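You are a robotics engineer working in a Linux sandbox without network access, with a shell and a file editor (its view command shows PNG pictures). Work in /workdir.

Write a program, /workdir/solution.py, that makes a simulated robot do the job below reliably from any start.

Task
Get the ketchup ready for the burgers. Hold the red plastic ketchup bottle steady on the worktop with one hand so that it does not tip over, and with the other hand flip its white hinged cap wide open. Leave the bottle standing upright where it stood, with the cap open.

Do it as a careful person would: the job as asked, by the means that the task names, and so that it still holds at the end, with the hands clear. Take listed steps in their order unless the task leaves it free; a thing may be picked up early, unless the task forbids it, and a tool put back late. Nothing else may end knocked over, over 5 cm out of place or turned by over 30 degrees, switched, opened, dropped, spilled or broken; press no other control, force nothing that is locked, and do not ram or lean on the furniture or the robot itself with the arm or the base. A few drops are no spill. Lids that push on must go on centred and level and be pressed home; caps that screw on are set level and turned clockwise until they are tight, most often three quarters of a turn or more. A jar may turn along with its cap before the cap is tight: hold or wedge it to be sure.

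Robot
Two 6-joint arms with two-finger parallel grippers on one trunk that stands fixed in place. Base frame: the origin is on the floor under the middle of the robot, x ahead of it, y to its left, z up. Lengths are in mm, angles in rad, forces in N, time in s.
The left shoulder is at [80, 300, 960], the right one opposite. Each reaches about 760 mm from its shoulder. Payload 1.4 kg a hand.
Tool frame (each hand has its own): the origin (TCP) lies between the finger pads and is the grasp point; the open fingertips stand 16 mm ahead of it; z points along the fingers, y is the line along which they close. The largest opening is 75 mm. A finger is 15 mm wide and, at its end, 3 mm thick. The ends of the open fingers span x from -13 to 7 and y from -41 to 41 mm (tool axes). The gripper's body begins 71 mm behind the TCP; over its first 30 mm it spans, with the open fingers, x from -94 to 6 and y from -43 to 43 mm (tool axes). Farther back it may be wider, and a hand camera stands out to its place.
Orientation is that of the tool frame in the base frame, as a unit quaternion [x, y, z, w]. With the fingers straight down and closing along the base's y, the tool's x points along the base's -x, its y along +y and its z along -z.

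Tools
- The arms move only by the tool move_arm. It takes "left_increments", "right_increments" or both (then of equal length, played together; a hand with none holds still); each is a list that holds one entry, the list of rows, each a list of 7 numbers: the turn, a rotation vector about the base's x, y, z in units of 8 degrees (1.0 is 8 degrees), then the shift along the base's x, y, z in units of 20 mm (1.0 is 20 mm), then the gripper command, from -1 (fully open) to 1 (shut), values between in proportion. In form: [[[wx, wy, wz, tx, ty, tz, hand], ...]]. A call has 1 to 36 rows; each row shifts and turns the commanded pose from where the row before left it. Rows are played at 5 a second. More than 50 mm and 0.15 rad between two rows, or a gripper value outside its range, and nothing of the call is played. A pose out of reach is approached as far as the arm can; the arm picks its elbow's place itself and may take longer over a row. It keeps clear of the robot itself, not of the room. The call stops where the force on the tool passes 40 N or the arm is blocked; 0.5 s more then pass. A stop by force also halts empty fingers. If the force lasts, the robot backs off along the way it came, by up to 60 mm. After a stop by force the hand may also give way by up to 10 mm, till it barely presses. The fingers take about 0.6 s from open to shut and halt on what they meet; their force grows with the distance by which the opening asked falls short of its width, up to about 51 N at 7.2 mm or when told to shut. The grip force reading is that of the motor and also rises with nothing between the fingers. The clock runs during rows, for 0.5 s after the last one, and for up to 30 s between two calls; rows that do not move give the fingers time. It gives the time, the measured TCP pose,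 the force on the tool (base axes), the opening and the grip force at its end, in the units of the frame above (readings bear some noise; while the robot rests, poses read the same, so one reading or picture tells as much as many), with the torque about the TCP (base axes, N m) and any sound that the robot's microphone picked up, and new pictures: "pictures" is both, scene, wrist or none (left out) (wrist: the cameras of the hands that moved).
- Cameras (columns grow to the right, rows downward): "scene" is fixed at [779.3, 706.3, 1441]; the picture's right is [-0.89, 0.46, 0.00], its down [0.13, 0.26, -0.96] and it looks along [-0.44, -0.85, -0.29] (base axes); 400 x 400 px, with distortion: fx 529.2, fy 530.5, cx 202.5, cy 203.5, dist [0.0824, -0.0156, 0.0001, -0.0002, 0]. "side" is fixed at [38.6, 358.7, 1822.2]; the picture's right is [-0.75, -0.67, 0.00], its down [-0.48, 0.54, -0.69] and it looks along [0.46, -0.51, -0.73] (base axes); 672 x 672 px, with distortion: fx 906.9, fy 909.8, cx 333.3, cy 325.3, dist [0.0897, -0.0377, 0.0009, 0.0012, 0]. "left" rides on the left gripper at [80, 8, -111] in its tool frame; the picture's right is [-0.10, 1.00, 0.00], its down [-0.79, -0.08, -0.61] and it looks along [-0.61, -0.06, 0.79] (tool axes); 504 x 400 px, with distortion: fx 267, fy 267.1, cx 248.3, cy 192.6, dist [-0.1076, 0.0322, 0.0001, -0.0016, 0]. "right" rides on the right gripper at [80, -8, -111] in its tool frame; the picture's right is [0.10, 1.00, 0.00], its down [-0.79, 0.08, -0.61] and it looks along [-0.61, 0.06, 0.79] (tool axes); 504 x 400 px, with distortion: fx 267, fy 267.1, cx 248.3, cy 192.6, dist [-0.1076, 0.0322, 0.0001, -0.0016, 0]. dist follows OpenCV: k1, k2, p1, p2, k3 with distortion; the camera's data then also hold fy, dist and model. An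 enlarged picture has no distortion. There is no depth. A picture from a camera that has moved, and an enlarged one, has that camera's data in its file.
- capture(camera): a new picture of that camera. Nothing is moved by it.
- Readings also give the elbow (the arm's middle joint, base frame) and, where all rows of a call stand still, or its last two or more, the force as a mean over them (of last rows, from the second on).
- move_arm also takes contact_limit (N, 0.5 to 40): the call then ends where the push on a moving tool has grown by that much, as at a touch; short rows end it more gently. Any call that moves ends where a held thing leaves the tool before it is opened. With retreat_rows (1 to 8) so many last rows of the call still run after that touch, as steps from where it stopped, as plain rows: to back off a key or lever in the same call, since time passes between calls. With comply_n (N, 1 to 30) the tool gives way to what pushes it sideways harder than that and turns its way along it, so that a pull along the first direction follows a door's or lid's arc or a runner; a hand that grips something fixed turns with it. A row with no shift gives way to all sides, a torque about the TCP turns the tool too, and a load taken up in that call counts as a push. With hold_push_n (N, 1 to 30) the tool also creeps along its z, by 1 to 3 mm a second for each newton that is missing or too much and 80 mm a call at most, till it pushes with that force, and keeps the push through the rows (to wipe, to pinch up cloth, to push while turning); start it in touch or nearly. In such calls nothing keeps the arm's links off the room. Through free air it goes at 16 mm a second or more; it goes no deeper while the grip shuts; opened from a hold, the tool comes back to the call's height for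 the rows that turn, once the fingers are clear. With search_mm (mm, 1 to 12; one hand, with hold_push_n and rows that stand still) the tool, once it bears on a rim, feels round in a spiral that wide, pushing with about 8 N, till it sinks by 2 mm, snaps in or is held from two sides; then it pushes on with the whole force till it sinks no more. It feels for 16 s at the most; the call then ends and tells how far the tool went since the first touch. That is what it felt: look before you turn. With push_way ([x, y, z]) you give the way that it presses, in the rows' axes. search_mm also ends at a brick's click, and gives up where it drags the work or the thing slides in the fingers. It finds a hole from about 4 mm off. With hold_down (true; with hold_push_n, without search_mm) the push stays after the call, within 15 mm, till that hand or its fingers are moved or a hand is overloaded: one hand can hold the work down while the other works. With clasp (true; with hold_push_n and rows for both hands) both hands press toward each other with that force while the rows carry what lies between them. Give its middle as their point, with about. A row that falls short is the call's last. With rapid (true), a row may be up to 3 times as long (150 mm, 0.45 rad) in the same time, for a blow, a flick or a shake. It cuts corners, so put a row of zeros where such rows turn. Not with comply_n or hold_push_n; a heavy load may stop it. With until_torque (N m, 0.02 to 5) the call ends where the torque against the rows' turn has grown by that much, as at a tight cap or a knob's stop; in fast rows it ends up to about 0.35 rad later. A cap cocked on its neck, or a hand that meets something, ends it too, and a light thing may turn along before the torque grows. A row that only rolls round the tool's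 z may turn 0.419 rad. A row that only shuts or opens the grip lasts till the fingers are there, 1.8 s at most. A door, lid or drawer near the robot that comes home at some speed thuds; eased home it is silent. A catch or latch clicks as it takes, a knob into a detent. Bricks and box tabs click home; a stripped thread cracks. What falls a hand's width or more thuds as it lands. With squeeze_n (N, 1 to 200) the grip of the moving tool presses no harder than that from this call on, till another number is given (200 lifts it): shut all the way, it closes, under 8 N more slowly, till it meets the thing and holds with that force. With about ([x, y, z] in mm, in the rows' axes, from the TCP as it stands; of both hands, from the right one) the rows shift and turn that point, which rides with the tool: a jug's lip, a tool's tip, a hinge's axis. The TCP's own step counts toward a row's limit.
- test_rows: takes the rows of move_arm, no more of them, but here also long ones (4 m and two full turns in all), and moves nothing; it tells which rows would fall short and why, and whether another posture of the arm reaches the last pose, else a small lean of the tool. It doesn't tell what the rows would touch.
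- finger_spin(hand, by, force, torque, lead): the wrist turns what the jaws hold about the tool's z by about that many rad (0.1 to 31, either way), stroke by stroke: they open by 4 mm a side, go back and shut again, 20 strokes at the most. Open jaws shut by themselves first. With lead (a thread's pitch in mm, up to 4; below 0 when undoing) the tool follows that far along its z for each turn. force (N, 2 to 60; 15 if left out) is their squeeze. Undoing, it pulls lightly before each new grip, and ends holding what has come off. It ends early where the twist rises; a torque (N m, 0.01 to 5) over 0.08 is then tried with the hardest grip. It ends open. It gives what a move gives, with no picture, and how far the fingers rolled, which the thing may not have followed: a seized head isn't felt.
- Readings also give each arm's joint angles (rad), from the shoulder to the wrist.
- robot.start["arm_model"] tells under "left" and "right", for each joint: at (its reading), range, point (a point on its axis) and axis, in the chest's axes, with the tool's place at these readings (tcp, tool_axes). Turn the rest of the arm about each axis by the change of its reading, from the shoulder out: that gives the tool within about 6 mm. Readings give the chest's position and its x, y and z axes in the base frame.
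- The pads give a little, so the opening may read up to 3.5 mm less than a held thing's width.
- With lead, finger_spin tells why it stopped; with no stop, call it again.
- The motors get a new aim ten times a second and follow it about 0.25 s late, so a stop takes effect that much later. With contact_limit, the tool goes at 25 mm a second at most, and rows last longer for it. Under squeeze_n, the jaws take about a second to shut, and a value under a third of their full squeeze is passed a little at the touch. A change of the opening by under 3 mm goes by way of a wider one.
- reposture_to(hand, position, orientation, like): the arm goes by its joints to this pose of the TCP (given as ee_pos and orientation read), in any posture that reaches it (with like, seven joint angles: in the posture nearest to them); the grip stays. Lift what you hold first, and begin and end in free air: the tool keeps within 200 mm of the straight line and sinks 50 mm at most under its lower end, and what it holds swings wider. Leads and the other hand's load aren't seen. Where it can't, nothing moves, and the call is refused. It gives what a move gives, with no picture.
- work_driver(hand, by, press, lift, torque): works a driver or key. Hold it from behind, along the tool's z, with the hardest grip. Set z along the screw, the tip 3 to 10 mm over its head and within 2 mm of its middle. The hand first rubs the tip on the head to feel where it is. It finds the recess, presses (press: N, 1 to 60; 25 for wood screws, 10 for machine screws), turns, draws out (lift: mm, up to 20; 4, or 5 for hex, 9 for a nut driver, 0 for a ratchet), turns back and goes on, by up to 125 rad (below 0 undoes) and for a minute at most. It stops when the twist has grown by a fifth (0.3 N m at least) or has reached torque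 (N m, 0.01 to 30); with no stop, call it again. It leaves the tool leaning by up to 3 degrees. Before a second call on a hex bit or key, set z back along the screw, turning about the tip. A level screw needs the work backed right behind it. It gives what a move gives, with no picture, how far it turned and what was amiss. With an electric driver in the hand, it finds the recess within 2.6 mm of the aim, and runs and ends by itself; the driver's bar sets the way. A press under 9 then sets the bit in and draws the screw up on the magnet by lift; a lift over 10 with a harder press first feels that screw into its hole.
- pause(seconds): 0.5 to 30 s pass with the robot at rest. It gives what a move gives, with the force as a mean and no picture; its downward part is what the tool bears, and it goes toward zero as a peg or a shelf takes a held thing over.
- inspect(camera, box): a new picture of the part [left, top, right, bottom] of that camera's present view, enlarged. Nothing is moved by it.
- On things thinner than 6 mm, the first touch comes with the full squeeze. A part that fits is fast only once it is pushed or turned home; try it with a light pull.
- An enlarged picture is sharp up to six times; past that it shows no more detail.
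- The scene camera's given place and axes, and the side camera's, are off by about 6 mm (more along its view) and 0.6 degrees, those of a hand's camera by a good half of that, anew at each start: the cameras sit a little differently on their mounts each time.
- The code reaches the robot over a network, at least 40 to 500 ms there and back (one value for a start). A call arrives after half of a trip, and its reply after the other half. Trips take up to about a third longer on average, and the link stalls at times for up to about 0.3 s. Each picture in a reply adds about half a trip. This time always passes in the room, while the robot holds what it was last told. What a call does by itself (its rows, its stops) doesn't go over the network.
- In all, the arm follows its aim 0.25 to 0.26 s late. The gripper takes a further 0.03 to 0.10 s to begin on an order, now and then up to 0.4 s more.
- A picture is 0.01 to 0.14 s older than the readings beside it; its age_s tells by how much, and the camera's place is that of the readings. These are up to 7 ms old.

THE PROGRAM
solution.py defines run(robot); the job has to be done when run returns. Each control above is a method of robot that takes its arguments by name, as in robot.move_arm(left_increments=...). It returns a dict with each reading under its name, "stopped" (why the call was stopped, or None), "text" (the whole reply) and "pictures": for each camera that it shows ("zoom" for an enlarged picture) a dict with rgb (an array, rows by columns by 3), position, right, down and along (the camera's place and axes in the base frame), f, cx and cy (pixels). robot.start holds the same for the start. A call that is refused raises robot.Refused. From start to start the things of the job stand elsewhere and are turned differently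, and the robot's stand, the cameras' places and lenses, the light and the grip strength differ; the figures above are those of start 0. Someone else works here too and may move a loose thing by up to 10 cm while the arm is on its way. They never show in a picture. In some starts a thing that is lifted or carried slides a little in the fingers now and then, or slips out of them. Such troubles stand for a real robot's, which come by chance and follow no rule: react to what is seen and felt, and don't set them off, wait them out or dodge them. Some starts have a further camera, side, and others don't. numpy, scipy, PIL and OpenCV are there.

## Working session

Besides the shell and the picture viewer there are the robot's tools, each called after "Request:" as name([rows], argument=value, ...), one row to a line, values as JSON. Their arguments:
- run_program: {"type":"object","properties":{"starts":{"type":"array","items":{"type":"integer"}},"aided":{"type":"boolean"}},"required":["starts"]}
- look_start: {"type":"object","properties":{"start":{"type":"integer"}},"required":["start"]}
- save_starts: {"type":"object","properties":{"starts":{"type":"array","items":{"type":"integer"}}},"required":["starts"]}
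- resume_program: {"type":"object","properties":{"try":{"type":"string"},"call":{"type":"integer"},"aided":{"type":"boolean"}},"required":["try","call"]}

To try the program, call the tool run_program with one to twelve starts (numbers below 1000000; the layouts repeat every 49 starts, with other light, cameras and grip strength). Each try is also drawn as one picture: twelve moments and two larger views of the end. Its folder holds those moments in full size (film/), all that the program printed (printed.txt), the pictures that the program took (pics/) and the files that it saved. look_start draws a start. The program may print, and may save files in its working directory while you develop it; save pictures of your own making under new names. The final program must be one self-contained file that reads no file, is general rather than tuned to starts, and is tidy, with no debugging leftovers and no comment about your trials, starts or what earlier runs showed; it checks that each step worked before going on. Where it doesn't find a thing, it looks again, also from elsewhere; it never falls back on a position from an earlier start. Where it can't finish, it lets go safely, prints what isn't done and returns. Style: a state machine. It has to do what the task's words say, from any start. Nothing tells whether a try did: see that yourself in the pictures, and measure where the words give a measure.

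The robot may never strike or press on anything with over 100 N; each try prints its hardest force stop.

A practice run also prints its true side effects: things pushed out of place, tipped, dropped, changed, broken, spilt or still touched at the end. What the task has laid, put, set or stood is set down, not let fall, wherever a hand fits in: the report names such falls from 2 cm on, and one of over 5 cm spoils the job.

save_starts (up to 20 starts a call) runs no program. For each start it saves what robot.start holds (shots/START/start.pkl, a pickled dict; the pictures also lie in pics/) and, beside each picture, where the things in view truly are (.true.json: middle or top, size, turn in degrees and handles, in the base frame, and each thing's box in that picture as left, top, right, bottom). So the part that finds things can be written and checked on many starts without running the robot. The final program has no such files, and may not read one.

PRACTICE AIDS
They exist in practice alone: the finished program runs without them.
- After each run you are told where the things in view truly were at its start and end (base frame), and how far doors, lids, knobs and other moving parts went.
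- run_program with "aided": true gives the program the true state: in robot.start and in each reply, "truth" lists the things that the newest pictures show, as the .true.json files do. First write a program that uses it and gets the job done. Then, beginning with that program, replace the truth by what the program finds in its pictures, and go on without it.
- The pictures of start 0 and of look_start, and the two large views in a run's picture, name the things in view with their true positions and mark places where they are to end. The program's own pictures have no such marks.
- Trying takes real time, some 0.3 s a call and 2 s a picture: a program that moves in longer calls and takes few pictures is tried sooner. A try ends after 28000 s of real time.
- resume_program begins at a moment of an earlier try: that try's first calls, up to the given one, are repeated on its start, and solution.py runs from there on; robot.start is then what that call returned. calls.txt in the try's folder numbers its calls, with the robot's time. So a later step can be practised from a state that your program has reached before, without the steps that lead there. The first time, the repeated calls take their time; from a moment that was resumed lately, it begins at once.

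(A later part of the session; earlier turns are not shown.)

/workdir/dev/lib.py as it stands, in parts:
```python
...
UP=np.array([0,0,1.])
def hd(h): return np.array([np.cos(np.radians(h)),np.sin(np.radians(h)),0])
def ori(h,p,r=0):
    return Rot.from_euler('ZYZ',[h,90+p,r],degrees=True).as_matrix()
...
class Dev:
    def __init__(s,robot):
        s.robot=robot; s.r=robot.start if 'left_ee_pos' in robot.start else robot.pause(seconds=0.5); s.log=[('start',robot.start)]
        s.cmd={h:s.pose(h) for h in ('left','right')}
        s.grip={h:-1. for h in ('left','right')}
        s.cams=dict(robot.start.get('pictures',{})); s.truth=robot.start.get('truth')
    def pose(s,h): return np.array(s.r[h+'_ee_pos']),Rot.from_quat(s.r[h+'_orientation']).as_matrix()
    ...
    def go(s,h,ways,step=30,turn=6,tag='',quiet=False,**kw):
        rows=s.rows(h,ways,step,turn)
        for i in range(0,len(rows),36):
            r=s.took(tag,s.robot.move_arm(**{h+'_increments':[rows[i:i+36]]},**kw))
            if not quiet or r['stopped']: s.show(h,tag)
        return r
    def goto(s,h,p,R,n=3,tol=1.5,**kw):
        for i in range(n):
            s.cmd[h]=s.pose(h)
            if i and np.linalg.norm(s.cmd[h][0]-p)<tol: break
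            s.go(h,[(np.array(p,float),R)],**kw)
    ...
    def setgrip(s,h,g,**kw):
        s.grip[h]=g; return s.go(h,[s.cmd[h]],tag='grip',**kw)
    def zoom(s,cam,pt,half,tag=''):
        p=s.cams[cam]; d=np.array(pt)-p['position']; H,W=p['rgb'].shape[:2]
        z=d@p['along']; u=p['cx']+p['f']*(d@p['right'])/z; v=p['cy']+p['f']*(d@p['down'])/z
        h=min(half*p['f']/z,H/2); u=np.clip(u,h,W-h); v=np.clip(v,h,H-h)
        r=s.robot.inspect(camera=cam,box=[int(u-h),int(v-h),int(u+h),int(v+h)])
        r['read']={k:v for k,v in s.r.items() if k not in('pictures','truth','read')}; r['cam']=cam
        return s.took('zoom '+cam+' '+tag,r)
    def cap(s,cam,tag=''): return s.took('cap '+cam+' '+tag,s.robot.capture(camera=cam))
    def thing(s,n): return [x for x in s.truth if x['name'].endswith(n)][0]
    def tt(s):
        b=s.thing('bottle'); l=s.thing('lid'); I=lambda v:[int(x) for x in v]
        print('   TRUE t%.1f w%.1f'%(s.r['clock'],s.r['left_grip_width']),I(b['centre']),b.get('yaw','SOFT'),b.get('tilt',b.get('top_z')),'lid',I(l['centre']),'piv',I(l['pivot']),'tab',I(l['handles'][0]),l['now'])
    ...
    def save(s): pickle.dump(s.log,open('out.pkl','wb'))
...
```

View /workdir/pics/a.png

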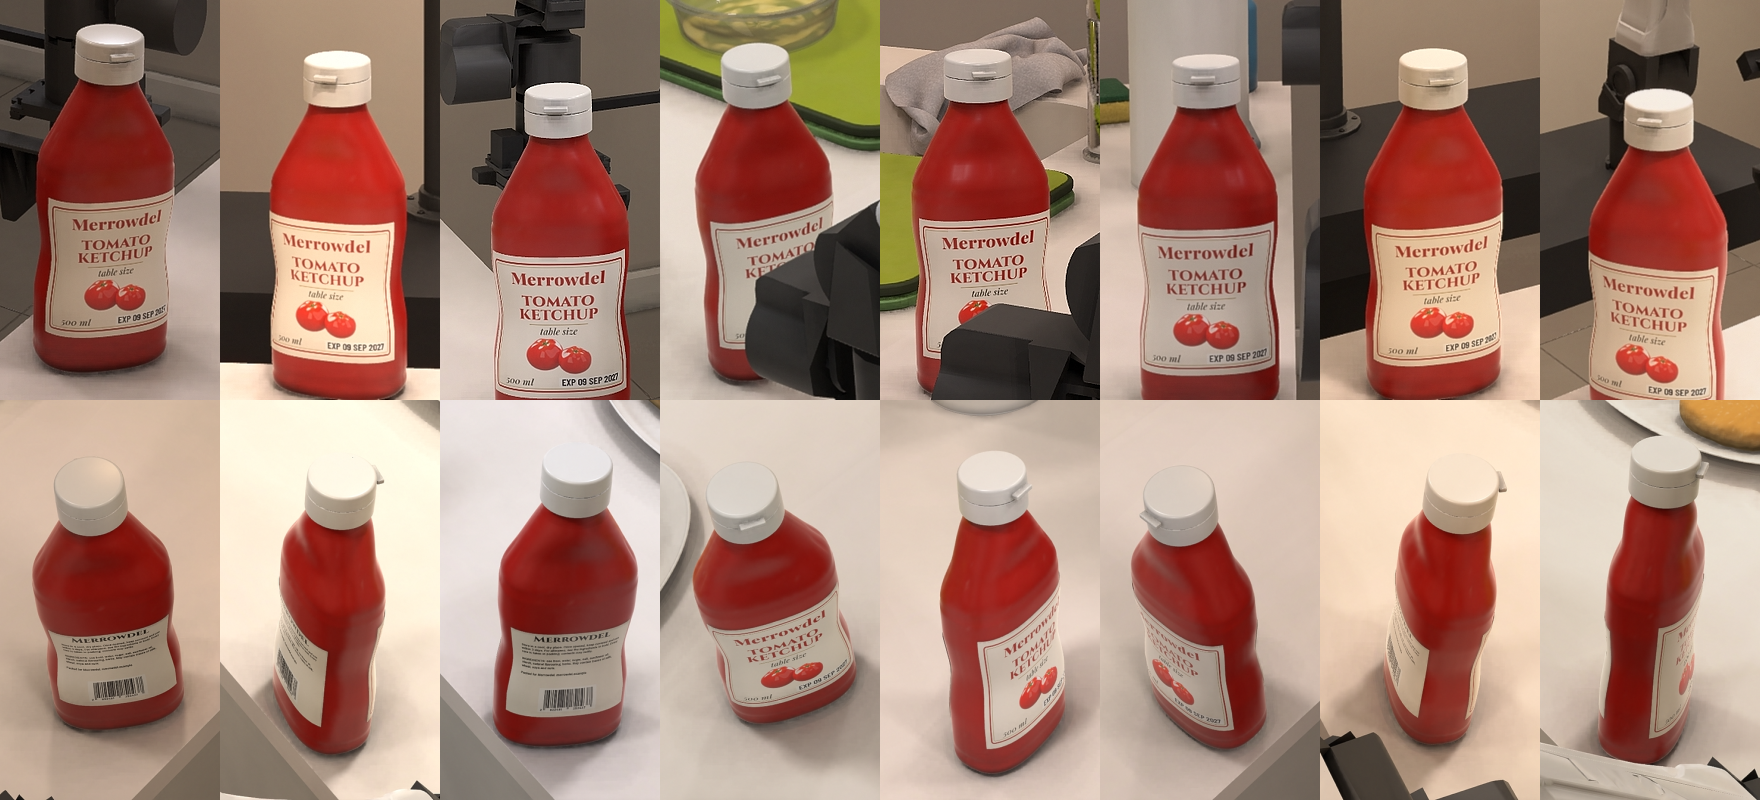

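```bash
cd /workdir; cat > dev/vis.py <<'E'
import numpy as np, cv2
from scipy.spatial.transform import Rotation as Rot
from scipy.ndimage import map_coordinates, gaussian_filter1d
from scipy.interpolate import PchipInterpolator

PROFILE = np.array([
 [0,36,21,2.6],[5,40,25,2.6],[20,41,26,2.6],[40,41,26,2.6],[60,39,24,2.6],[75,38,23,2.6],[90,39,24,2.6],[110,41,26,2.6],[128,41,26,2.6],
 [140,38,24,2.6],[152,32,21,2.4],[165,25,19.5,2.2],[175,20,18,2.05],[182,17,17,2]],float)
LABELS = np.array([[-1,22,108,36.],[1,26,100,33.]])
CAP=np.array([20.,182.])

class Camera:
    def __init__(s,p,shift=0):
        s.rgb=p['rgb']; s.pos=np.array(p['position'],float)+shift
        s.axes=np.array([p['right'],p['down'],p['along']],float)
        s.f=np.array([p['f'],p.get('fy',p['f'])]); s.c=np.array([p['cx'],p['cy']])
        s.dist=np.array(p.get('dist',np.zeros(5)),float)
        im=cv2.GaussianBlur(s.rgb.astype(np.float32),(0,0),0.8)
        s.red=im[...,0]-1.25*im[...,1]
        s.ratio=(im[...,0]-im[...,1])/(im.sum(2)+20)
        s.grey=im.mean(2)
    def project(s,X):
        q=(np.asarray(X)-s.pos)@s.axes.T
        xy=q[...,:2]/np.maximum(q[...,2:],1); x,y=xy[...,0],xy[...,1]
        k1,k2,p1,p2,k3=s.dist; r2=np.minimum(x*x+y*y,2.5); k=1+r2*(k1+r2*(k2+r2*k3))
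        return np.stack([x*k+2*p1*x*y+p2*(r2+2*x*x),y*k+p1*(r2+2*y*y)+2*p2*x*y],-1)*s.f+s.c
    def ray(s,uv):
        K=np.array([[s.f[0],0,s.c[0]],[0,s.f[1],s.c[1]],[0,0,1]])
        xy=cv2.undistortPoints(np.array(uv,float).reshape(-1,1,2),K,s.dist).reshape(-1,2)
        d=np.c_[xy,np.ones(len(xy))]@s.axes
        return (d/np.linalg.norm(d,axis=1)[:,None]).reshape(np.shape(uv)[:-1]+(3,))
    def inside(s,uv,m=2):
        h,w=s.red.shape
        return (uv[...,0]>m)&(uv[...,0]<w-1-m)&(uv[...,1]>m)&(uv[...,1]<h-1-m)
def sample(im,uv): return map_coordinates(im,[uv[...,1],uv[...,0]],order=1,mode='nearest')

class Shape:
    def __init__(s,prof=None,labels=None,cap=None):
        s.prof=PROFILE if prof is None else prof; s.labels=LABELS if labels is None else labels; s.cap=CAP if cap is None else cap
        s.ip=PchipInterpolator(s.prof[:,0],s.prof[:,1:])
    def point(s,z,t):
        a,b,n=np.moveaxis(s.ip(z),-1,0)
        r=(np.abs(np.cos(t)/a)**n+np.abs(np.sin(t)/b)**n)**(-1/n)
        return np.stack([r*np.cos(t),r*np.sin(t),z+0*r],-1)
    def normal(s,z,t):
        p=s.point(z,t); n=np.cross(s.point(z,t+1e-3)-p,s.point(z+.05,t)-p)
        return p,n/np.linalg.norm(n,axis=-1,keepdims=True)
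    def label_angle(s,z,k):
        a,b,n=np.moveaxis(s.ip(z),-1,0); u=k/41
        return np.arctan2(a*u,b*(1-u**n)**(1/n))
    def edges(s,eye):
        """points, direction out of the red, visibility"""
        P=[];N=[];V=[]
        z=np.arange(3,181,2.)[:,None]; t0=np.arctan2(eye[1],eye[0]); ts=np.linspace(0,np.pi,61)[None]
        for sg in (1,-1):
            p,n=s.normal(z,t0+sg*ts); g=((eye-p)*n).sum(-1)
            i=np.clip(np.argmax(g<0,1),1,None); k=np.arange(len(z)); g0,g1=g[k,i-1],g[k,i]
            ok=(g0>0)&(g1<0); t=t0+sg*(i-1+np.clip(g0/(g0-g1+1e-9),0,1))*np.pi/60
            p,n=s.normal(z[:,0],t)
            for side,lo,hi,k in s.labels:
                ok&=~((p[:,2]>lo-2)&(p[:,2]<hi+2)&(np.abs(np.arctan2(p[:,0],side*p[:,1]))<s.label_angle(p[:,2],k)+0.25))
            P.append(p);N.append(n);V.append(ok)
        for side,lo,hi,k in s.labels:
            zz=np.linspace(lo+3,hi-3,24); u=np.linspace(-.95,.95,24); mid=side*np.pi/2
            for z_,t_,dz,dt in ((zz,mid+s.label_angle(zz,k),0,-1),(zz,mid-s.label_angle(zz,k),0,1),(lo+0*u,mid+u*s.label_angle(lo,k),1,0),(hi+0*u,mid+u*s.label_angle(hi,k),-1,0)):
                p,n=s.normal(z_,t_); v=eye-p; v/=np.linalg.norm(v,axis=1)[:,None]
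                o=np.cross(np.gradient(p,axis=0),v); o*=np.sign((o*(s.point(z_+dz*.1,t_+dt*.002)-p)).sum(1))[:,None]
                P.append(p);N.append(o);V.append((v*n).sum(1)>0.25)
        t=t0+np.linspace(-1.3,1.3,24); p,n=s.normal(2+0*t,t); o=np.cross(np.gradient(p,axis=0),eye-p); o*=-np.sign(o[:,2:])
        P.append(p);N.append(o);V.append(((eye-p)*n)[:,:2].sum(1)>0.3*np.linalg.norm(eye[:2]))
        P,N,V=np.vstack(P),np.vstack(N),np.concatenate(V)
        r,zc=s.cap
        if eye[2]>zc:
            hit=P+(eye-P)*((zc-P[:,2])/(eye[2]-P[:,2]))[:,None]
            V&=np.linalg.norm(hit[:,:2],axis=1)>r+1.5
        else: r=s.prof[-1,1]
        t=t0+np.linspace(-.85,.85,30); p=np.stack([r*np.cos(t),r*np.sin(t),zc+0*t],1)
        o=np.cross(np.gradient(p,axis=0),eye-p); o*=np.sign(o[:,2:])
        N=np.vstack([N,o])
        return np.vstack([P,p]),N/np.linalg.norm(N,axis=1)[:,None],np.r_[V,np.ones(len(p),bool)]
SHAPE=Shape()

def match(cam,X,N,reach):
    """search red edges along normals; returns uv, n2, ok, px per mm"""
    uv=cam.project(X); k=cam.f[0]/np.maximum((X-cam.pos)@cam.axes[2],1)
    tan=cam.project(X+0.2*np.cross(N,(X-cam.pos)/np.linalg.norm(X-cam.pos,axis=1)[:,None]))-uv
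    n=np.c_[tan[:,1],-tan[:,0]]; n/=np.linalg.norm(n,axis=1)[:,None]+1e-12
    n*=np.sign((n*(cam.project(X+0.2*N)-uv)).sum(1))[:,None]
    L=int(reach*np.median(k)+2); d=np.arange(-L-4,L+4.01,0.5)
    pts=uv[:,None]+n[:,None]*d[None,:,None]
    red=sample(cam.red,pts); ra=sample(cam.ratio,pts)
    g=(red[:,6:-10]-red[:,10:-6]); dd=d[8:-8]
    good=(ra[:,2:-14]>0.27)&(ra[:,14:-2]<0.6*ra[:,2:-14])&cam.inside(pts[:,8:-8],3)
    i=np.argmax(np.where(good,g,-1)*(1-0.4*np.abs(dd)/L),1); j=np.arange(len(X))
    ok=good[j,i]&(i>0)&(i<len(dd)-1)&(g[j,i]>5); i=np.clip(i,1,len(dd)-2)
    a,b,c=g[j,i-1],g[j,i],g[j,i+1]
    off=dd[i]+0.5*np.clip((a-c)/(2*np.minimum(a-2*b+c,-1e-6)),-1,1)
    return uv+n*off[:,None],n,ok,k,off/k

def fit(cams,pos,R,sig,reaches=(20,12,8,4,2.5,1.5,1.5),pivot=100.,zmin=0,shape=None,dbg=None):
    """pos: foot centre; sig: 6 prior sigmas (mm, deg) about the point at height pivot"""
    shape=shape or SHAPE; pos=np.array(pos,float); tot=np.zeros(6); sig=np.array(sig,float)*[1,1,1,np.pi/180,np.pi/180,np.pi/180]
    for reach in reaches:
        J=[];r=[];nvis=0; c=pos+pivot*R[:,2]; D=[]
        for cam in cams:
            P,N,V=shape.edges((cam.pos-pos)@R); X=P@R.T+pos
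            V=V&cam.inside(cam.project(X))&(P[:,2]>=zmin); X=X[V]; N=N[V]@R.T; nvis+=V.sum()
            if len(X)<5: continue
            uv,n,ok,k,off=match(cam,X,N,reach); u0=cam.project(X); D.append((u0,uv,ok,V,n,k))
            G=np.stack([((cam.project(X+0.1*e)-u0)*n).sum(1)/k*10 for e in np.eye(3)],1)
            J.append(np.c_[G,np.cross(X-c,G)][ok]); r.append(off[ok])
        if not r or sum(map(len,r))<10: return dict(pos=pos,R=R,score=0,n=0,rms=9,cov=np.eye(6)*1e4)
        J=np.vstack(J); r=np.concatenate(r); x=np.zeros(6)
        for it in range(6):
            w=1/(1+((r-J@x)/(reach*(0.6 if it<2 else 0.25)))**2)**2
            H=(J.T*w)@J+np.diag(1/sig**2)*max(1,reach)**2
            x=np.linalg.solve(H,(J.T*w)@r-tot/sig**2*max(1,reach)**2)
        tot+=x; R=Rot.from_rotvec(x[3:]).as_matrix()@R; pos=c+x[:3]-pivot*R[:,2]
    e=r-J@x; inl=np.abs(e)<0.8
    if dbg is not None: dbg.extend(D)
    return dict(pos=pos,R=R,score=inl.sum()/nvis,n=inl.sum(),rms=np.sqrt(np.mean(e[inl]**2)),cov=np.linalg.inv(H))
def Rz(a): return Rot.from_euler('z',a,degrees=True).as_matrix()
def draw(cam,D,k=1):
    im=cv2.resize(cam.rgb[:,:,::-1],None,fx=k,fy=k,interpolation=cv2.INTER_CUBIC); u0,uv,ok=D[:3]
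    for a,b,o in zip(u0,uv,ok):
        cv2.circle(im,tuple(int(v) for v in (a+.5)*k),1,(0,255,0) if o else (255,255,0),-1)
    return im
E
cat > shape.py <<'E'
import sys; sys.path.insert(0,'dev')
from vis import *
import glob,pickle
np.set_printoptions(suppress=True,precision=2,linewidth=200)
views=[]
for f in sorted(glob.glob('runs/015*/out.pkl')):
    L=pickle.load(open(f,'rb')); b=L[0][1]['truth'][0]
    for i in (1,3): views.append([Camera(L[i][1]['pictures']['zoom']),np.array([*b['centre'][:2],910.]),Rz(b['yaw']),[8,8,8,.6,.6,.6]])
for f,idx in (('runs/005_start0/out.pkl',None),('runs/006_start0/out.pkl',1)):
    L=pickle.load(open(f,'rb')); b=L[0][1]['truth'][0]
    for t,r in [x for x in L if x[0].startswith(('cap left','cap right'))][:idx or 3]:
        views.append([Camera(list(r['pictures'].values())[0]),np.array([*b['centre'][:2],910.]),Rz(b['yaw']),[8,8,8,4,4,4]])
def pack(s): return np.r_[s.prof[:,1:].ravel(),s.labels[:,1:].ravel(),s.cap[1]]
def unpack(v):
    n=len(PROFILE); return Shape(np.c_[PROFILE[:,0],v[:3*n].reshape(n,3)],np.c_[LABELS[:,0],v[3*n:3*n+6].reshape(2,3)],np.array([20,v[-1]]))
v0=pack(SHAPE); v=v0.copy(); n=len(PROFILE); sv=np.r_[np.tile([3,3,.25],n),np.ones(6)*10,1]
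for it in range(8):
    sh=unpack(v); shs=[unpack(v+1e-2*e) for e in np.eye(len(v))]; H=np.diag(1/sv**2); g=-(v-v0)/sv**2; sc=[];ims=[]
    for cam,pos,R,sig in views:
        D=[]; F=fit([cam],pos,R,sig,reaches=(25,15,10,6,4,3,3) if it<3 else (25,15,10,6,4,3,2,1.5),shape=sh,dbg=D); sc.append((F['score'],F['rms'])); ims.append(draw(cam,D[0]))
        u0,uv,ok,V,nn,k=D[0]; eye=(cam.pos-F['pos'])@F['R']
        def res(s,x=np.zeros(6)):
            X=s.edges(eye)[0][V]@F['R'].T+F['pos']; X=X+x[:3]+np.cross(x[3:],X-F['pos']-[0,0,100]); return (((uv-cam.project(X))*nn).sum(1)/k)[ok]
        r=res(sh); J=np.stack([(r-res(s))*100 for s in shs],1); Jp=np.stack([(r-res(sh,e*1e-3))*1e3 for e in np.eye(6)],1)
        w=4/(1+(r/(1.5 if it<3 else .5))**2)**2*(np.abs(J).max(1)<30); sg=np.array(sig)*[1,1,1,.0175,.0175,.0175]
        Hp=np.linalg.inv((Jp.T*w)@Jp+np.diag(1/sg**2)); B=(J.T*w)@Jp
        tot=np.r_[F['pos']+100*F['R'][:,2]-pos-[0,0,100],Rot.from_matrix(F['R']@R.T).as_rotvec()]
        H+=(J.T*w)@J-B@Hp@B.T; g+=(J.T*w)@r-B@Hp@((Jp.T*w)@r-tot/sg**2)
        if it==7: print(tot[:3],np.degrees(tot[3:]),'%.2f %.2f'%sc[-1])
    v+=np.linalg.solve(H,g); print(it,np.mean(sc,0))
sh=unpack(v); print(np.round(sh.prof,2).tolist(),sh.labels,sh.cap)
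cv2.imwrite('pics/a.png',np.hstack([cv2.resize(i,(672*i.shape[1]//i.shape[0],672))[:,170:520] for i in (ims[0],ims[3],ims[15],ims[17],ims[19])]))
E
time python3 shape.py
```

```text
0 [0.34 0.33]
1 [0.64 0.33]
2 [0.68 0.26]
3 [0.7  0.24]
4 [0.68 0.23]
5 [0.68 0.23]
6 [0.67 0.21]
[-4.9  -2.46  4.6 ] [-0.03  0.38 -0.15] 0.96 0.18
[3.86 0.62 0.94] [ 0.04  0.02 -0.01] 0.59 0.26
[  3.14   4.56 -12.68] [ 0.05  0.11 -0.01] 0.95 0.17
[-0.2   1.97  0.6 ] [-0.06  0.01 -0.03] 0.60 0.23
[-5.68  1.75 -5.84] [0.16 0.27 0.  ] 0.89 0.20
[ 8.09 -2.16 -1.04] [ 0.01 -0.21  0.07] 0.57 0.19
[ 3.39  3.49 -6.56] [-0.06 -0.19 -0.  ] 0.67 0.17
[ 3.91 -3.79  1.93] [-0.06 -0.24  0.  ] 0.51 0.20
[  5.36   4.83 -11.49] [ 0.15 -0.33 -0.08] 0.68 0.23
[-6.29  3.01 -2.56] [-0.13  0.2  -0.05] 0.83 0.16
[ 0.87  2.7  -0.54] [-0.09  0.25  0.08] 0.83 0.20
[4.39 7.23 1.37] [ 0.33 -0.07 -0.17] 0.54 0.20
[ 8.84 -3.12 -7.14] [ 0.07 -0.15 -0.05] 0.97 0.20
[7.2  0.79 1.09] [-0.15 -0.31  0.07] 0.61 0.19
[ 8.25 -2.32 -2.49] [-0.01  0.07  0.04] 0.74 0.21
[1.48 1.22 0.64] [-0.13 -0.23  0.06] 0.63 0.20
[-5.69 -8.47 -0.06] [-0.97  0.7   1.73] 0.12 0.30
[  7.01   1.76 -13.81] [-1.92  0.64  0.24] 0.77 0.20
[ 5.85 -0.28 -7.73] [-0.97 -0.24 -0.35] 0.86 0.22
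[-4.14 -5.35 -0.2 ] [-0.85  1.6   1.16] 0.14 0.30
7 [0.67 0.21]
[[0.0, 36.57, 25.36, 2.64], [5.0, 40.16, 23.36, 2.55], [20.0, 40.62, 25.57, 2.66], [40.0, 40.87, 26.78, 2.74], [60.0, 38.69, 25.51, 2.72], [75.0, 37.54, 25.25, 2.65], [90.0, 39.49, 25.52, 2.76], [110.0, 40.83, 26.15, 2.67], [128.0, 40.07, 25.01, 2.56], [140.0, 35.17, 21.43, 2.77], [152.0, 28.93, 19.9, 2.44], [165.0, 22.11, 20.21, 2.1], [175.0, 17.55, 17.28, 1.89], [182.0, 16.9, 15.59, 2.0]] [[ -1.    25.46 111.89  38.96]
 [  1.    30.01  98.64  36.38]] [ 20.   180.87]
real	0m43.282s
user	0m42.644s
sys	0m0.193s
```

View /workdir/pics/a.png

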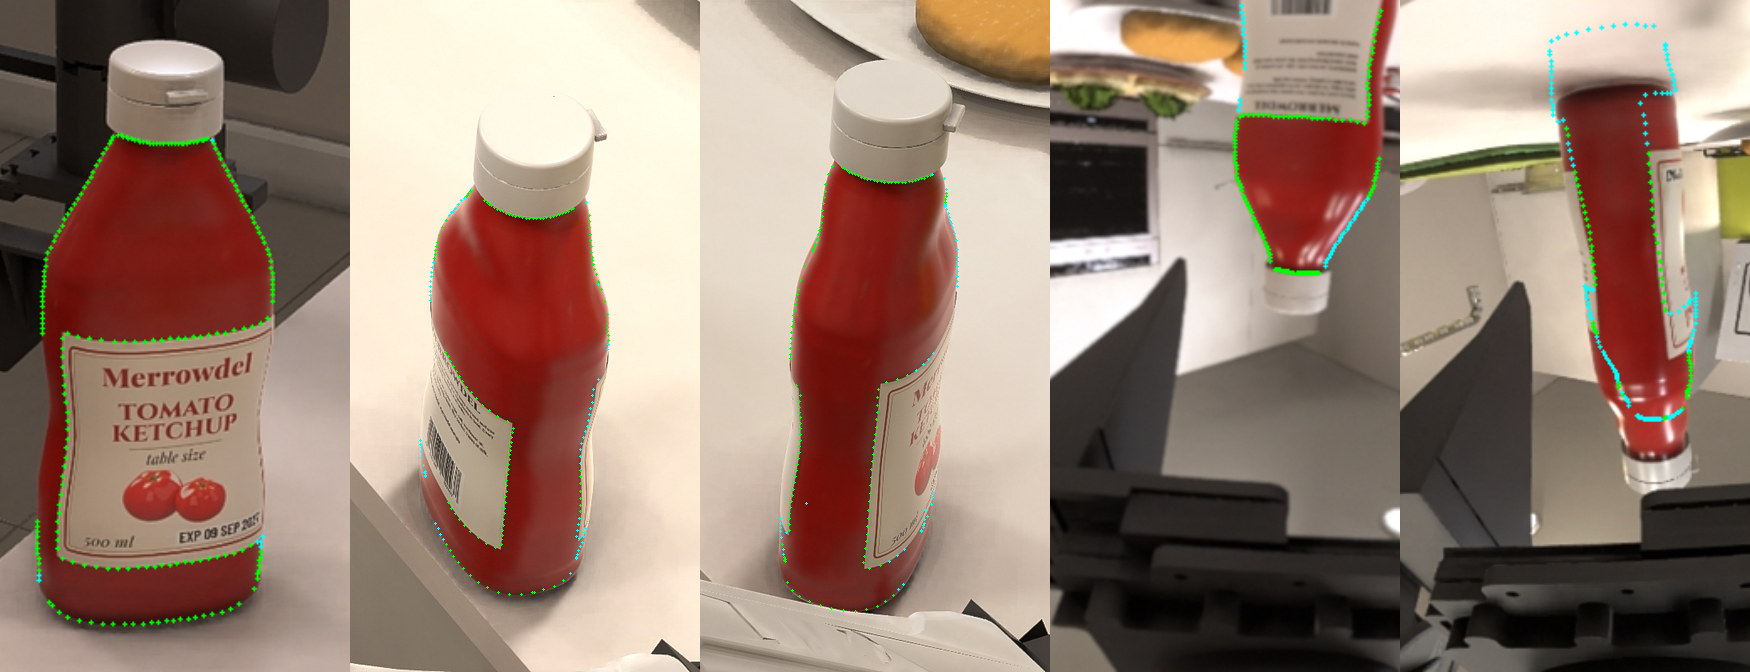

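```bash
cd /workdir; python3 - <<'E'
s=open('dev/vis.py').read()
i=s.index('PROFILE = '); j=s.index('class Camera')
s=s[:i]+"""PROFILE = np.array([
 [0,36.5,22,2.6],[5,40,24.5,2.6],[20,40.7,25.8,2.6],[40,40.9,26,2.6],[60,38.7,25,2.6],[75,37.5,24.3,2.6],[90,39.5,25,2.6],[110,40.8,26,2.6],[128,40,25,2.6],
 [140,35.2,21.5,2.6],[152,29,20,2.4],[165,22.1,19.5,2.1],[175,17.6,17.3,2.0],[182,16.5,16.5,2]],float)
LABELS = np.array([[-1,25.5,112,39.],[1,30,98.6,36.4]])
CAP=np.array([20.,181.])

"""+s[j:]
s=s.replace("good=(ra[:,2:-14]>0.27)&(ra[:,14:-2]<0.6*ra[:,2:-14])&cam.inside(pts[:,8:-8],3)",
"deep=sample(cam.ratio,pts[:,8:-8]-(n*3*k[:,None])[:,None])\n    good=(np.maximum(deep,ra[:,2:-14])>0.22)&(ra[:,2:-14]>0.14)&(ra[:,14:-2]<np.minimum(0.6*ra[:,2:-14],0.25))&cam.inside(pts[:,8:-8],3)")
s=s.replace("def fit(cams","""def search(cam,pos,R,span=40,depth=(-20,-10,0,10,20),step=3,zmin=0,shape=None):
    P,N,V=(shape or SHAPE).edges((cam.pos-pos)@R); V=V&(P[:,2]>=zmin); X=(P@R.T+pos)[V][::3]; N=(N@R.T)[V][::3]
    mask=cv2.GaussianBlur((cam.ratio>0.24).astype(np.float32),(0,0),1.5)
    a=X.mean(0)-cam.pos; a/=np.linalg.norm(a); u=np.cross(a,[0,0,1]); u/=np.linalg.norm(u); v=np.cross(u,a)
    g=np.arange(-span,span+.1,step); offs=np.array(np.meshgrid(g,g,depth)).reshape(3,-1).T@np.array([u,v,a])
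    def look(Y):
        uv=cam.project((Y[None]+offs[:,None]).astype(np.float32)); ok=cam.inside(uv); uv=(uv+.5).astype(int)*ok[...,None]
        return mask[uv[...,1],uv[...,0]],ok
    mi,oi=look(X-3*N); mo,oo=look(X+3*N)
    sc=((mi-mo)*(oi&oo)).sum(1); i=np.argmax(sc)
    return pos+offs[i],sc[i]/len(X)
def fit(cams""")
open('dev/vis.py','w').write(s)
s=open('shape.py').read()
s=s.replace("('runs/006_start0/out.pkl',1))","('runs/006_start0/out.pkl',2),('runs/014_start21/out.pkl',2),('runs/014_start26/out.pkl',2))")
s=s.replace("def pack","for w in views[16:]:\n    p,sc=search(*w[:3]); print(p-w[1],sc); w[1]=p\ndef pack")
s=s.replace("(25,15,10,6,4,3,3) if it<3 else (25,15,10,6,4,3,2,1.5)","(25,15,10,6,4,3,2,1.5) if sig[3]<1 else (8,8,6,4,3,2,1.5,1.5)").replace("if it==7:","if it==7 and sig[3]>1:")
s=s.replace("(ims[0],ims[3],ims[15],ims[17],ims[19])","(ims[16],ims[19],ims[20],ims[22],ims[24])")
open('shape.py','w').write(s)
E
time python3 shape.py
```

```text
[-11.13  -6.32  22.05] 0.7235891
[  7.36   4.89 -13.96] 0.4292377
[ 7.88  4.98 -9.33] 0.4470295
[-9.1  -4.   19.11] 0.73797804
[-2.78 -7.69 17.12] 0.506361
[ -3.7    1.43 -34.24] 0.36995327
[-3.36  6.46 13.85] 0.3328396
[  3.59 -19.32   8.88] 0.43587807
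[ 3.08 -3.94 -0.99] 0.38470387
0 [0.73 0.26]
1 [0.77 0.22]
2 [0.77 0.22]
3 [0.77 0.22]
4 [0.77 0.22]
5 [0.77 0.21]
6 [0.77 0.21]
[ 2.   -2.51 -0.34] [-0.66 -0.58 -0.32] 0.74 0.29
[ 0.15 -2.52 -0.07] [-1.6   0.26 -0.69] 0.77 0.23
[-1.86 -4.93  1.34] [-0.61 -0.32 -0.04] 0.88 0.21
[ 2.63 -1.91  0.74] [-0.62 -0.42 -0.12] 0.74 0.26
[-2.88  2.6  -1.32] [-0.53 -0.83 -0.72] 0.51 0.20
[ 1.95  0.41 -1.55] [-0.31  0.46  0.07] 0.30 0.31
[-2.31  0.21  2.19] [3.23 0.02 0.03] 0.44 0.21
[-0.62 -0.14  0.04] [ 0.93 -0.99  0.42] 0.22 0.32
[-4.3  -0.02  0.15] [ 2.27 -0.23  0.01] 0.68 0.27
7 [0.77 0.21]
[[0.0, 35.7, 23.12, 2.51], [5.0, 40.41, 24.9, 2.66], [20.0, 40.6, 25.3, 2.68], [40.0, 40.84, 26.91, 2.66], [60.0, 38.65, 25.79, 2.62], [75.0, 37.5, 25.02, 2.61], [90.0, 39.42, 25.84, 2.67], [110.0, 40.83, 25.82, 2.7], [128.0, 40.05, 25.37, 2.61], [140.0, 35.29, 22.42, 2.66], [152.0, 28.98, 19.63, 2.56], [165.0, 22.19, 19.95, 2.18], [175.0, 17.57, 18.32, 1.89], [182.0, 16.85, 16.74, 2.01]] [[ -1.    25.49 112.02  38.9 ]
 [  1.    30.08  98.9   36.12]] [ 20.   181.13]
real	0m48.319s
user	0m48.126s
sys	0m0.190s
```

View /workdir/pics/a.png

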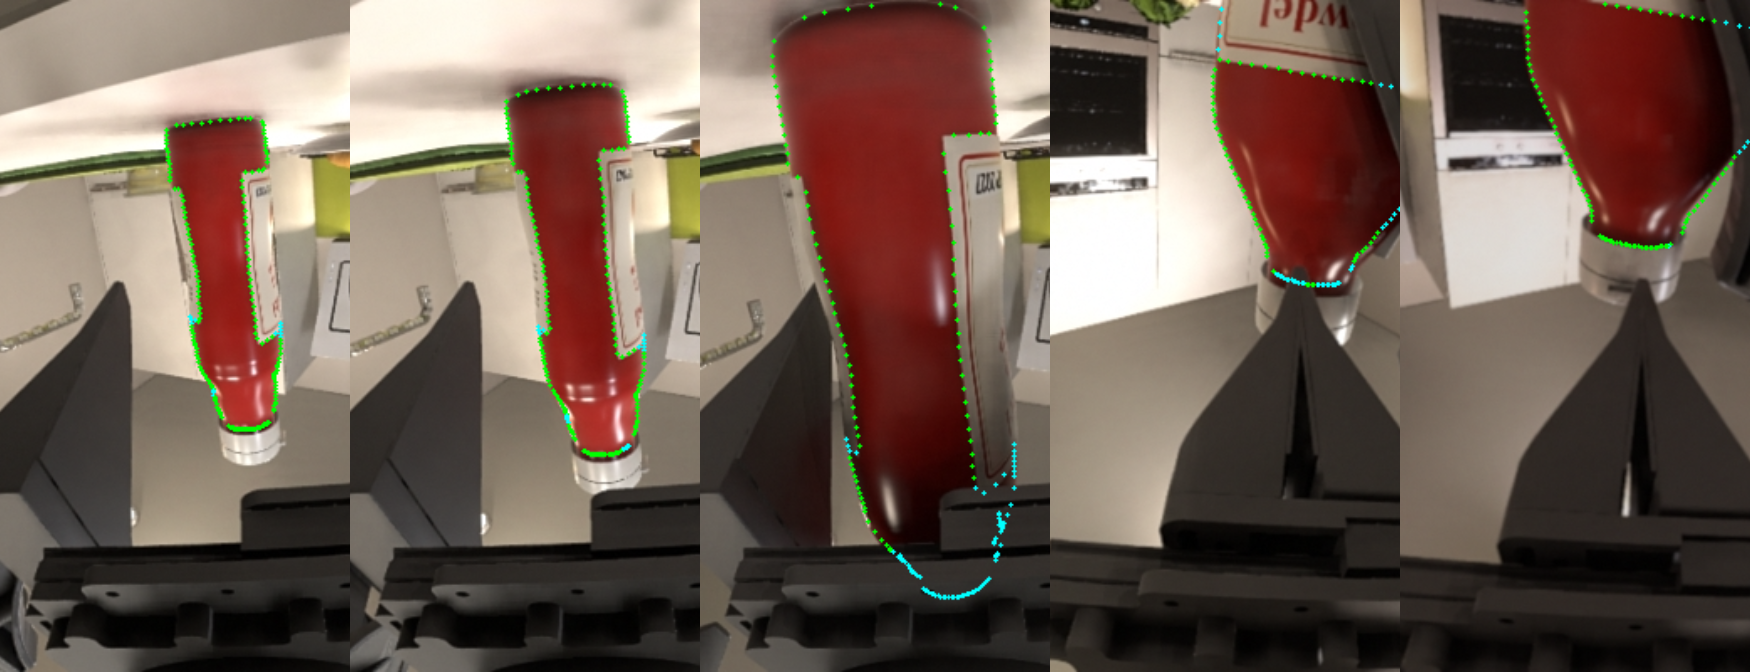

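```bash
cd /workdir; python3 - <<'E'
s=open('dev/vis.py').read()
i=s.index('PROFILE = '); j=s.index('class Camera')
s=s[:i]+"""PROFILE = np.array([
 [0,36,23,2.6],[5,40.3,24.9,2.65],[20,40.6,25.7,2.65],[40,40.8,26.2,2.65],[60,38.7,25.6,2.65],[75,37.5,25.1,2.65],[90,39.4,25.6,2.65],[110,40.8,25.9,2.65],[128,40,25.3,2.65],
 [140,35.3,22.3,2.65],[152,29,19.8,2.5],[165,22.2,19.8,2.2],[175,17.6,17.8,2.0],[182,16.8,16.8,2]],float)
LABELS = np.array([[-1,25.5,112,38.9],[1,30,98.9,36.1]])
CAP=np.array([20.,181.])

"""+s[j:]
open('dev/vis.py','w').write(s)
E
cat > tips.py <<'E'
import sys; sys.path.insert(0,'dev')
from vis import *
import pickle
np.set_printoptions(suppress=True,precision=2,linewidth=200)
ims=[];out=[]
for i in range(60):
    s=pickle.load(open(f'shots/{i}/start.pkl','rb'))
    for h in ('left','right'):
        cam=Camera(s['pictures'][h]); p=np.array(s[h+'_ee_pos']); R=Rot.from_quat(s[h+'_orientation']).as_matrix()
        res=[]
        for sg in (-1,1):
            uv=cam.project(p+R@[7,sg*39,16]); u,v=uv.astype(int); 
            crop=cv2.resize(cam.rgb[v-15:v+25,u-20:u+20],None,fx=8,fy=8,interpolation=cv2.INTER_CUBIC); g=cv2.GaussianBlur(crop.mean(2),(0,0),3)
            th=(np.percentile(g,8)+np.median(g[:160]))/2; n,lab=cv2.connectedComponents((g<th).astype(np.uint8)); l=np.bincount(lab[-1],minlength=2)[1:].argmax()+1
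            ys,xs=np.nonzero(lab==l); top=ys.min(); x=xs[ys<top+16].mean()
            d=cam.ray([u-20+(x+.5)/8-.5,v-15+(top)/8-.5])@R; o=(cam.pos-p)@R
            res.append(o+d*(16-o[2])/d[2])
            if i<6: cv2.circle(crop,(int(x),int(top)),3,(0,255,0),-1); cv2.circle(crop,tuple(((uv-[u-20,v-15]+.5)*8).astype(int).tolist()),3,(255,0,0),-1); ims.append(cv2.resize(crop,(160,160)))
        out.append(np.r_[res[0][:2],res[1][:2],res[1][1]-res[0][1],res[1][0]-res[0][0],s[h+'_grip_width'],o,cam.f[0],cam.c,cam.rgb.shape[:2]])
out=np.array(out); print(out[:12]); print(np.median(out,0),1.48*np.median(abs(out-np.median(out,0)),0),out.min(0),out.max(0),sep='\n')
cv2.imwrite('pics/a.png',np.vstack([np.hstack(ims[i:i+8]) for i in (0,8,16)])[:,:,::-1])
E
python3 tips.py
```

```text
[[   4.98  -43.01    5.26   35.94   78.95    0.28   75.     80.09    8.2  -110.62  267.    248.3   192.6   400.    504.  ]
 [   5.82  -39.66    5.65   38.87   78.53   -0.17   75.3    80.04   -8.35 -111.11  267.    248.3   192.6   400.    504.  ]
 [   8.62  -36.81    8.37   43.59   80.41   -0.26   75.     79.88    7.82 -110.68  267.    248.3   192.6   400.    504.  ]
 [   3.43  -37.01    3.68   39.51   76.52    0.25   75.3    80.24   -8.26 -110.94  267.    248.3   192.6   400.    504.  ]
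 [   7.26  -45.58    7.26   36.44   82.02   -0.     74.8    80.47    7.37 -110.62  267.    248.3   192.6   400.    504.  ]
 [   3.6   -36.44    3.25   44.03   80.48   -0.35   74.9    80.26   -7.54 -110.89  267.    248.3   192.6   400.    504.  ]
 [   9.83  -35.89    9.75   40.3    76.19   -0.09   75.     80.14    8.52 -110.61  267.    248.3   192.6   400.    504.  ]
 [   8.79  -40.95    8.73   36.42   77.38   -0.06   75.3    80.29   -8.67 -110.91  267.    248.3   192.6   400.    504.  ]
 [   9.23  -39.2     9.53   37.73   76.92    0.3    74.9    80.04    8.2  -110.63  267.    248.3   192.6   400.    504.  ]
 [   5.05  -42.98    5.14   38.37   81.35    0.08   75.1    80.37   -8.41 -111.17  267.    248.3   192.6   400.    504.  ]
 [   6.22  -44.61    6.2    39.52   84.13   -0.02   74.8    80.39    8.23 -110.76  267.    248.3   192.6   400.    504.  ]
 [   1.6   -43.26    1.31   35.74   79.     -0.29   75.2    80.25   -8.29 -110.76  267.    248.3   192.6   400.    504.  ]]
[   6.15  -39.43    6.07   39.4    78.91   -0.02   75.     80.36    0.21 -110.75  267.    248.3   192.6   400.    504.  ]
[ 2.58  3.31  2.38  2.67  2.24  0.39  0.15  0.42 11.65  0.21  0.    0.    0.    0.    0.  ]
[  -0.43  -48.     -0.57   27.19   65.42  -11.44   74.6    79.34   -8.67 -111.45  267.    248.3   192.6   400.    504.  ]
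[  16.32  -26.48   16.02   47.08   85.33    8.15   75.3    81.19    8.6  -109.63  267.    248.3   192.6   400.    504.  ]
```

View /workdir/pics/a.png

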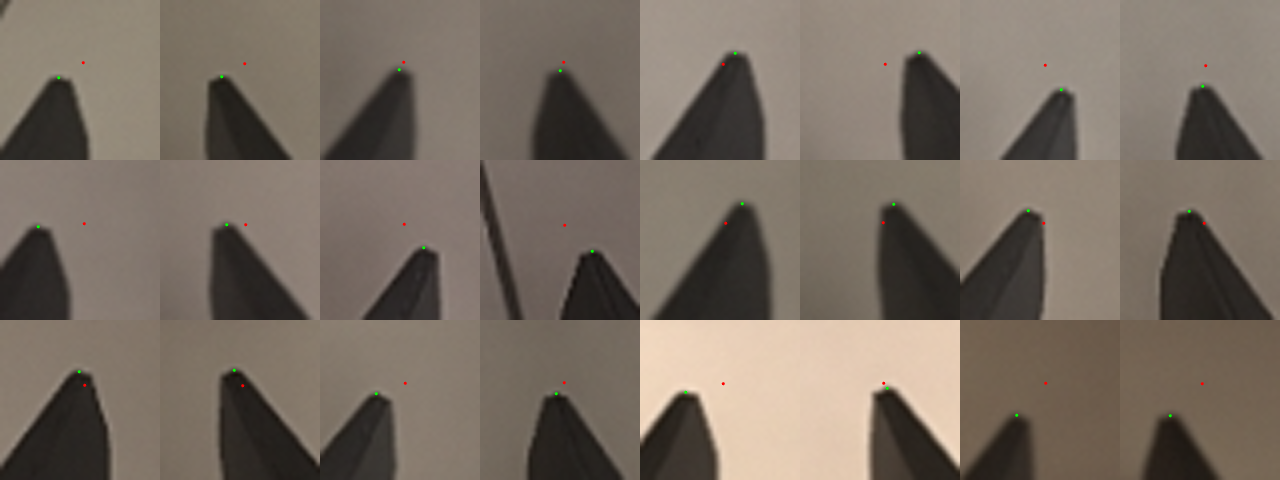

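```bash
cd /workdir; cat > dev/lib2.py <<'E'
def calib(pic,p,R,w):
    cam=Camera(pic); A=np.zeros((3,3)); b=np.zeros(3)
    for sg in (-1,1):
        X=p+R@[6.1,sg*(w/2+1.95),16]; u,v=cam.project(X).astype(int)
        crop=cv2.resize(cam.rgb[v-22:v+25,u-22:u+22],None,fx=8,fy=8,interpolation=cv2.INTER_CUBIC); g=cv2.GaussianBlur(crop.mean(2),(0,0),3)
        th=(np.percentile(g,4)+np.median(g[:160]))/2; n,lab=cv2.connectedComponents((g<th).astype(np.uint8)); l=np.bincount(lab[-1],minlength=2)[1:].argmax()+1
        ys,xs=np.nonzero(lab==l); top=ys.min(); x=xs[ys<top+16].mean()
        r=cam.ray([u-22+(x+.5)/8-.5,v-22+top/8-.5]); M=np.eye(3)-np.outer(r,r); A+=M; b+=M@(X-cam.pos)
    return np.linalg.solve(A,b)@R
def see(d,h,coarse=True,sig=(10,10,10,4,4,4),zmin=0,say=True):
    cam=Camera(d.cap(h)['pictures'][h],d.pose(h)[1]@d.S['cal'][h]); pos,R=d.S['b'][h]
    if coarse: pos,sc=search(cam,pos,R)
    F=fit([cam],pos,R,sig,reaches=(8,8,6,4,3,2,1.5,1.5),zmin=zmin); d.S['b'][h]=(F['pos'],F['R'])
    if say: print('see',h,F['pos']+200*F['R'][:,2],Rot.from_matrix(F['R']).as_euler('xyz',degrees=True),'%.2f'%F['score'])
    return F['pos'],F['R']
def rel(d,h,p,hh,pitch,roll=0):
    pos,R=d.S['b'][h]; return pos+R@np.array(p,float),R@ori(hh,pitch,roll)
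def loc(d,h):
    pos,R=d.S['b'][h]; return (d.pose(h)[0]-pos)@R
def run(robot):
    d=Dev(robot); d.S=pickle.loads(STATE) if STATE else {}
    if 'grip' in d.S: d.grip=d.S['grip']; d.cams=d.S['cams']
    for k in ('scene','side'):
        if k in d.cams and 'rgb' not in d.cams[k]: d.cams[k]['rgb']=np.zeros(d.cams[k]['shape'],np.uint8)
    try: exp(d)
    finally:
        d.save(); d.S['grip']=d.grip; d.S['cams']={k:{**{a:b for a,b in d.cams[k].items() if a!='rgb'},'shape':d.cams[k]['rgb'].shape} for k in ('scene','side')}
        pickle.dump(d.S,open('state.pkl','wb'))
E
cat > mk.sh <<'E'
#!/bin/bash
# mk.sh exp [run with state]
( if [ -n "$2" ]; then python3 -c "print('STATE=',open('runs/$2/state.pkl','rb').read())"; else echo STATE=None; fi; cat dev/vis.py dev/lib.py dev/lib2.py dev/$1.py ) > solution.py
E
chmod +x mk.sh
cat > dev/f1.py <<'E'
def exp(d):
    b=d.thing('bottle'); c=np.array([*b['centre'][:2],0]); h=(b['yaw']+90)%180-90; hb=h-b['yaw']
    d.S['cal']={k:calib(d.cams[k],*d.pose(k),75) for k in ('left','right')}; print(d.S['cal'])
    d.S['b']={k:(c+910*UP,Rz(b['yaw'])) for k in ('left','right')}; d.S['hb']=hb; d.S['c']=c
    for k in ('left','right'):
        p,R=d.cmd[k]; d.go(k,[([p[0]-10,p[1],1010],R)],quiet=True)
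    d.goto('left',c+1030*UP-120*hd(h),ori(h,15),quiet=True,n=1)
    d.goto('right',c+1100*UP-100*hd(h+90),ori(h+90,15),quiet=True,n=1)
    see(d,'left'); see(d,'right')
    d.goto('right',*rel(d,'right',195*UP-55*hd(hb+90),hb+90,10),quiet=True); see(d,'right')
    d.goto('left',*rel(d,'left',92*UP-75*hd(hb),hb,15),quiet=True); see(d,'left',False)
    d.goto('left',*rel(d,'left',92*UP-8*hd(hb),hb,15),quiet=True,step=12,n=4,tol=1); see(d,'left',False)
    print(loc(d,'left'),loc(d,'right')); d.tt()
E
./mk.sh f1
```

```text
(no output)
```

Request:
run_program(starts=[0,26], aided=true)

```text
start 0: the program ran to its end; ended at 27 s after 18 calls; force stops 0; side effects: none; picture: runs/016_start0/film.png
truly, at the start (base frame, mm): tomato ketchup bottle middle [514.0, 23.0, 1008.0], turned 153.0 degrees; tomato ketchup bottle flip lid middle [514.0, 23.0, 1110.0], turned to -0.0 degrees (shut 0.0, open 150.0); kitchen roll middle [478.0, -517.0, 1025.0], turned -60.0 degrees; bun top middle [731.0, 182.0, 931.0]
truly, at the end (base frame, mm): tomato ketchup bottle middle [514.0, 23.0, 1008.0], turned 153.0 degrees; tomato ketchup bottle flip lid middle [514.0, 23.0, 1110.0], turned to -0.0 degrees (shut 0.0, open 150.0); bun top middle [731.0, 69.0, 931.0]; serving platter middle [732.0, 125.0, 920.0], turned -90.0 degrees; bun top middle [731.0, 182.0, 931.0]
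truly, parts that move: tomato ketchup bottle flip lid turns from 0 (shut) to 150 (open) degrees: -0 at the start, -0 to -0 on the way, -0 at the end
{'left': array([0.9, 3.5, 0.1]), 'right': array([ 0.7,  0.4, -0.6])}
see left [ 502.7   20.4 1131.9] [  0.4   3.3 152. ] 0.88
see right [ 519.7   25.2 1098.7] [  0.9   0.4 153.1] 0.97
see right [ 520.3   23.4 1101. ] [  1.2   1.1 153. ] 0.92
see left [ 501.8   22.  1130. ] [  0.5   3.6 152. ] 0.84
see left [ 506.    24.7 1126.6] [  0.3   2.5 152.3] 0.53
[ 8.3  5.1 95.1] [-12.   54.2 195.7]
   TRUE t26.1 w75.0 [514, 23, 1008] 153.0 0 lid [514, 23, 1110] piv [505, 5, 1107] tab [524, 43, 1107] -0.0

start 26: the program ran to its end; ended at 20 s after 19 calls; force stops 0; side effects: none; picture: runs/016_start26/film.png
truly, at the start (base frame, mm): tomato ketchup bottle middle [561.0, 55.0, 1008.0], turned -53.0 degrees; tomato ketchup bottle flip lid middle [561.0, 55.0, 1110.0], turned to -0.0 degrees (shut 0.0, open 150.0); kitchen roll middle [478.0, -417.0, 1025.0], turned -60.0 degrees; dish brush middle [450.0, -625.0, 930.0], turned -78.0 degrees; bun top middle [731.0, 282.0, 931.0]; serving platter middle [732.0, 225.0, 920.0], turned -90.0 degrees; tongs middle [668.0, 566.0, 925.0], turned 92.0 degrees; bun top middle [731.0, 169.0, 931.0]
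truly, at the end (base frame, mm): tomato ketchup bottle middle [561.0, 55.0, 1008.0], turned -53.0 degrees; tomato ketchup bottle flip lid middle [561.0, 55.0, 1110.0], turned to -0.0 degrees (shut 0.0, open 150.0); bun top middle [731.0, 169.0, 931.0]; serving platter middle [732.0, 225.0, 920.0], turned -90.0 degrees; bun top middle [731.0, 282.0, 931.0]; mayonnaise tub middle [878.0, -197.0, 946.0], turned -90.0 degrees; kitchen roll middle [478.0, -417.0, 1025.0], turned -60.0 degrees
truly, parts that move: tomato ketchup bottle flip lid turns from 0 (shut) to 150 (open) degrees: -0 at the start, -0 to -0 on the way, -0 at the end
{'left': array([ 1.6, -1. , -1.8]), 'right': array([0.9, 1.9, 6.6])}
see left [ 551.7   48.2 1135.9] [  2.   -1.3 -52.8] 0.77
see right [ 563.    55.5 1105.5] [ -0.7   2.3 -53.4] 0.99
see right [ 563.7   51.9 1106.9] [  0.5   2.2 -53.6] 0.96
see left [ 547.5   54.2 1132.5] [  1.6  -2.9 -52.6] 0.79
see left [ 546.5   52.5 1128.7] [  1.2  -2.5 -52.7] 0.53
[-6.8  2.5 97.9] [ 12.2 -53.3 196. ]
   TRUE t20.1 w75.0 [561, 55, 1008] -53.0 0 lid [561, 55, 1110] piv [577, 67, 1107] tab [543, 42, 1107] -0.0
```

```bash
cd /workdir; for r in $(ls runs | tail -2); do echo $r; tail -2 runs/$r/calls.txt; done
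```

```text
016_start0
17 26.1 s move_arm
18 26.6 s capture
016_start26
18 20.1 s move_arm
19 20.1 s capture
```

```bash
cd /workdir; cat > dev/f2.py <<'E'
def exp(d):
    hb=d.S['hb']; c=d.S['c']+1115*UP
    d.goto('left',*rel(d,'left',95*UP-8*hd(hb),hb,15),quiet=True,n=2,tol=1); see(d,'left',False); print(loc(d,'left'))
    d.setgrip('right',1,quiet=True)
    for i in range(2):
        d.goto('right',*rel(d,'right',186*UP-44*hd(hb+90),hb+90,0),quiet=True,tol=1); see(d,'right',False); print(loc(d,'right'))
    d.setgrip('left',1,squeeze_n=25); d.zoom('scene',c,60); d.tt(); see(d,'right',False,zmin=110); print(loc(d,'right'))
    d.goto('right',*rel(d,'right',186*UP-35*hd(hb+90),hb+90,0),n=1,step=2);d.zoom('scene',c,60); d.tt()
    for z,r in ((196,34),(206,32),(216,28),(226,15)):
        d.go('right',[rel(d,'right',z*UP-r*hd(hb+90),hb+90,0)],step=2);d.zoom('scene',c,60); d.tt()
E
./mk.sh f2 016_start26
```

```text
(no output)
```

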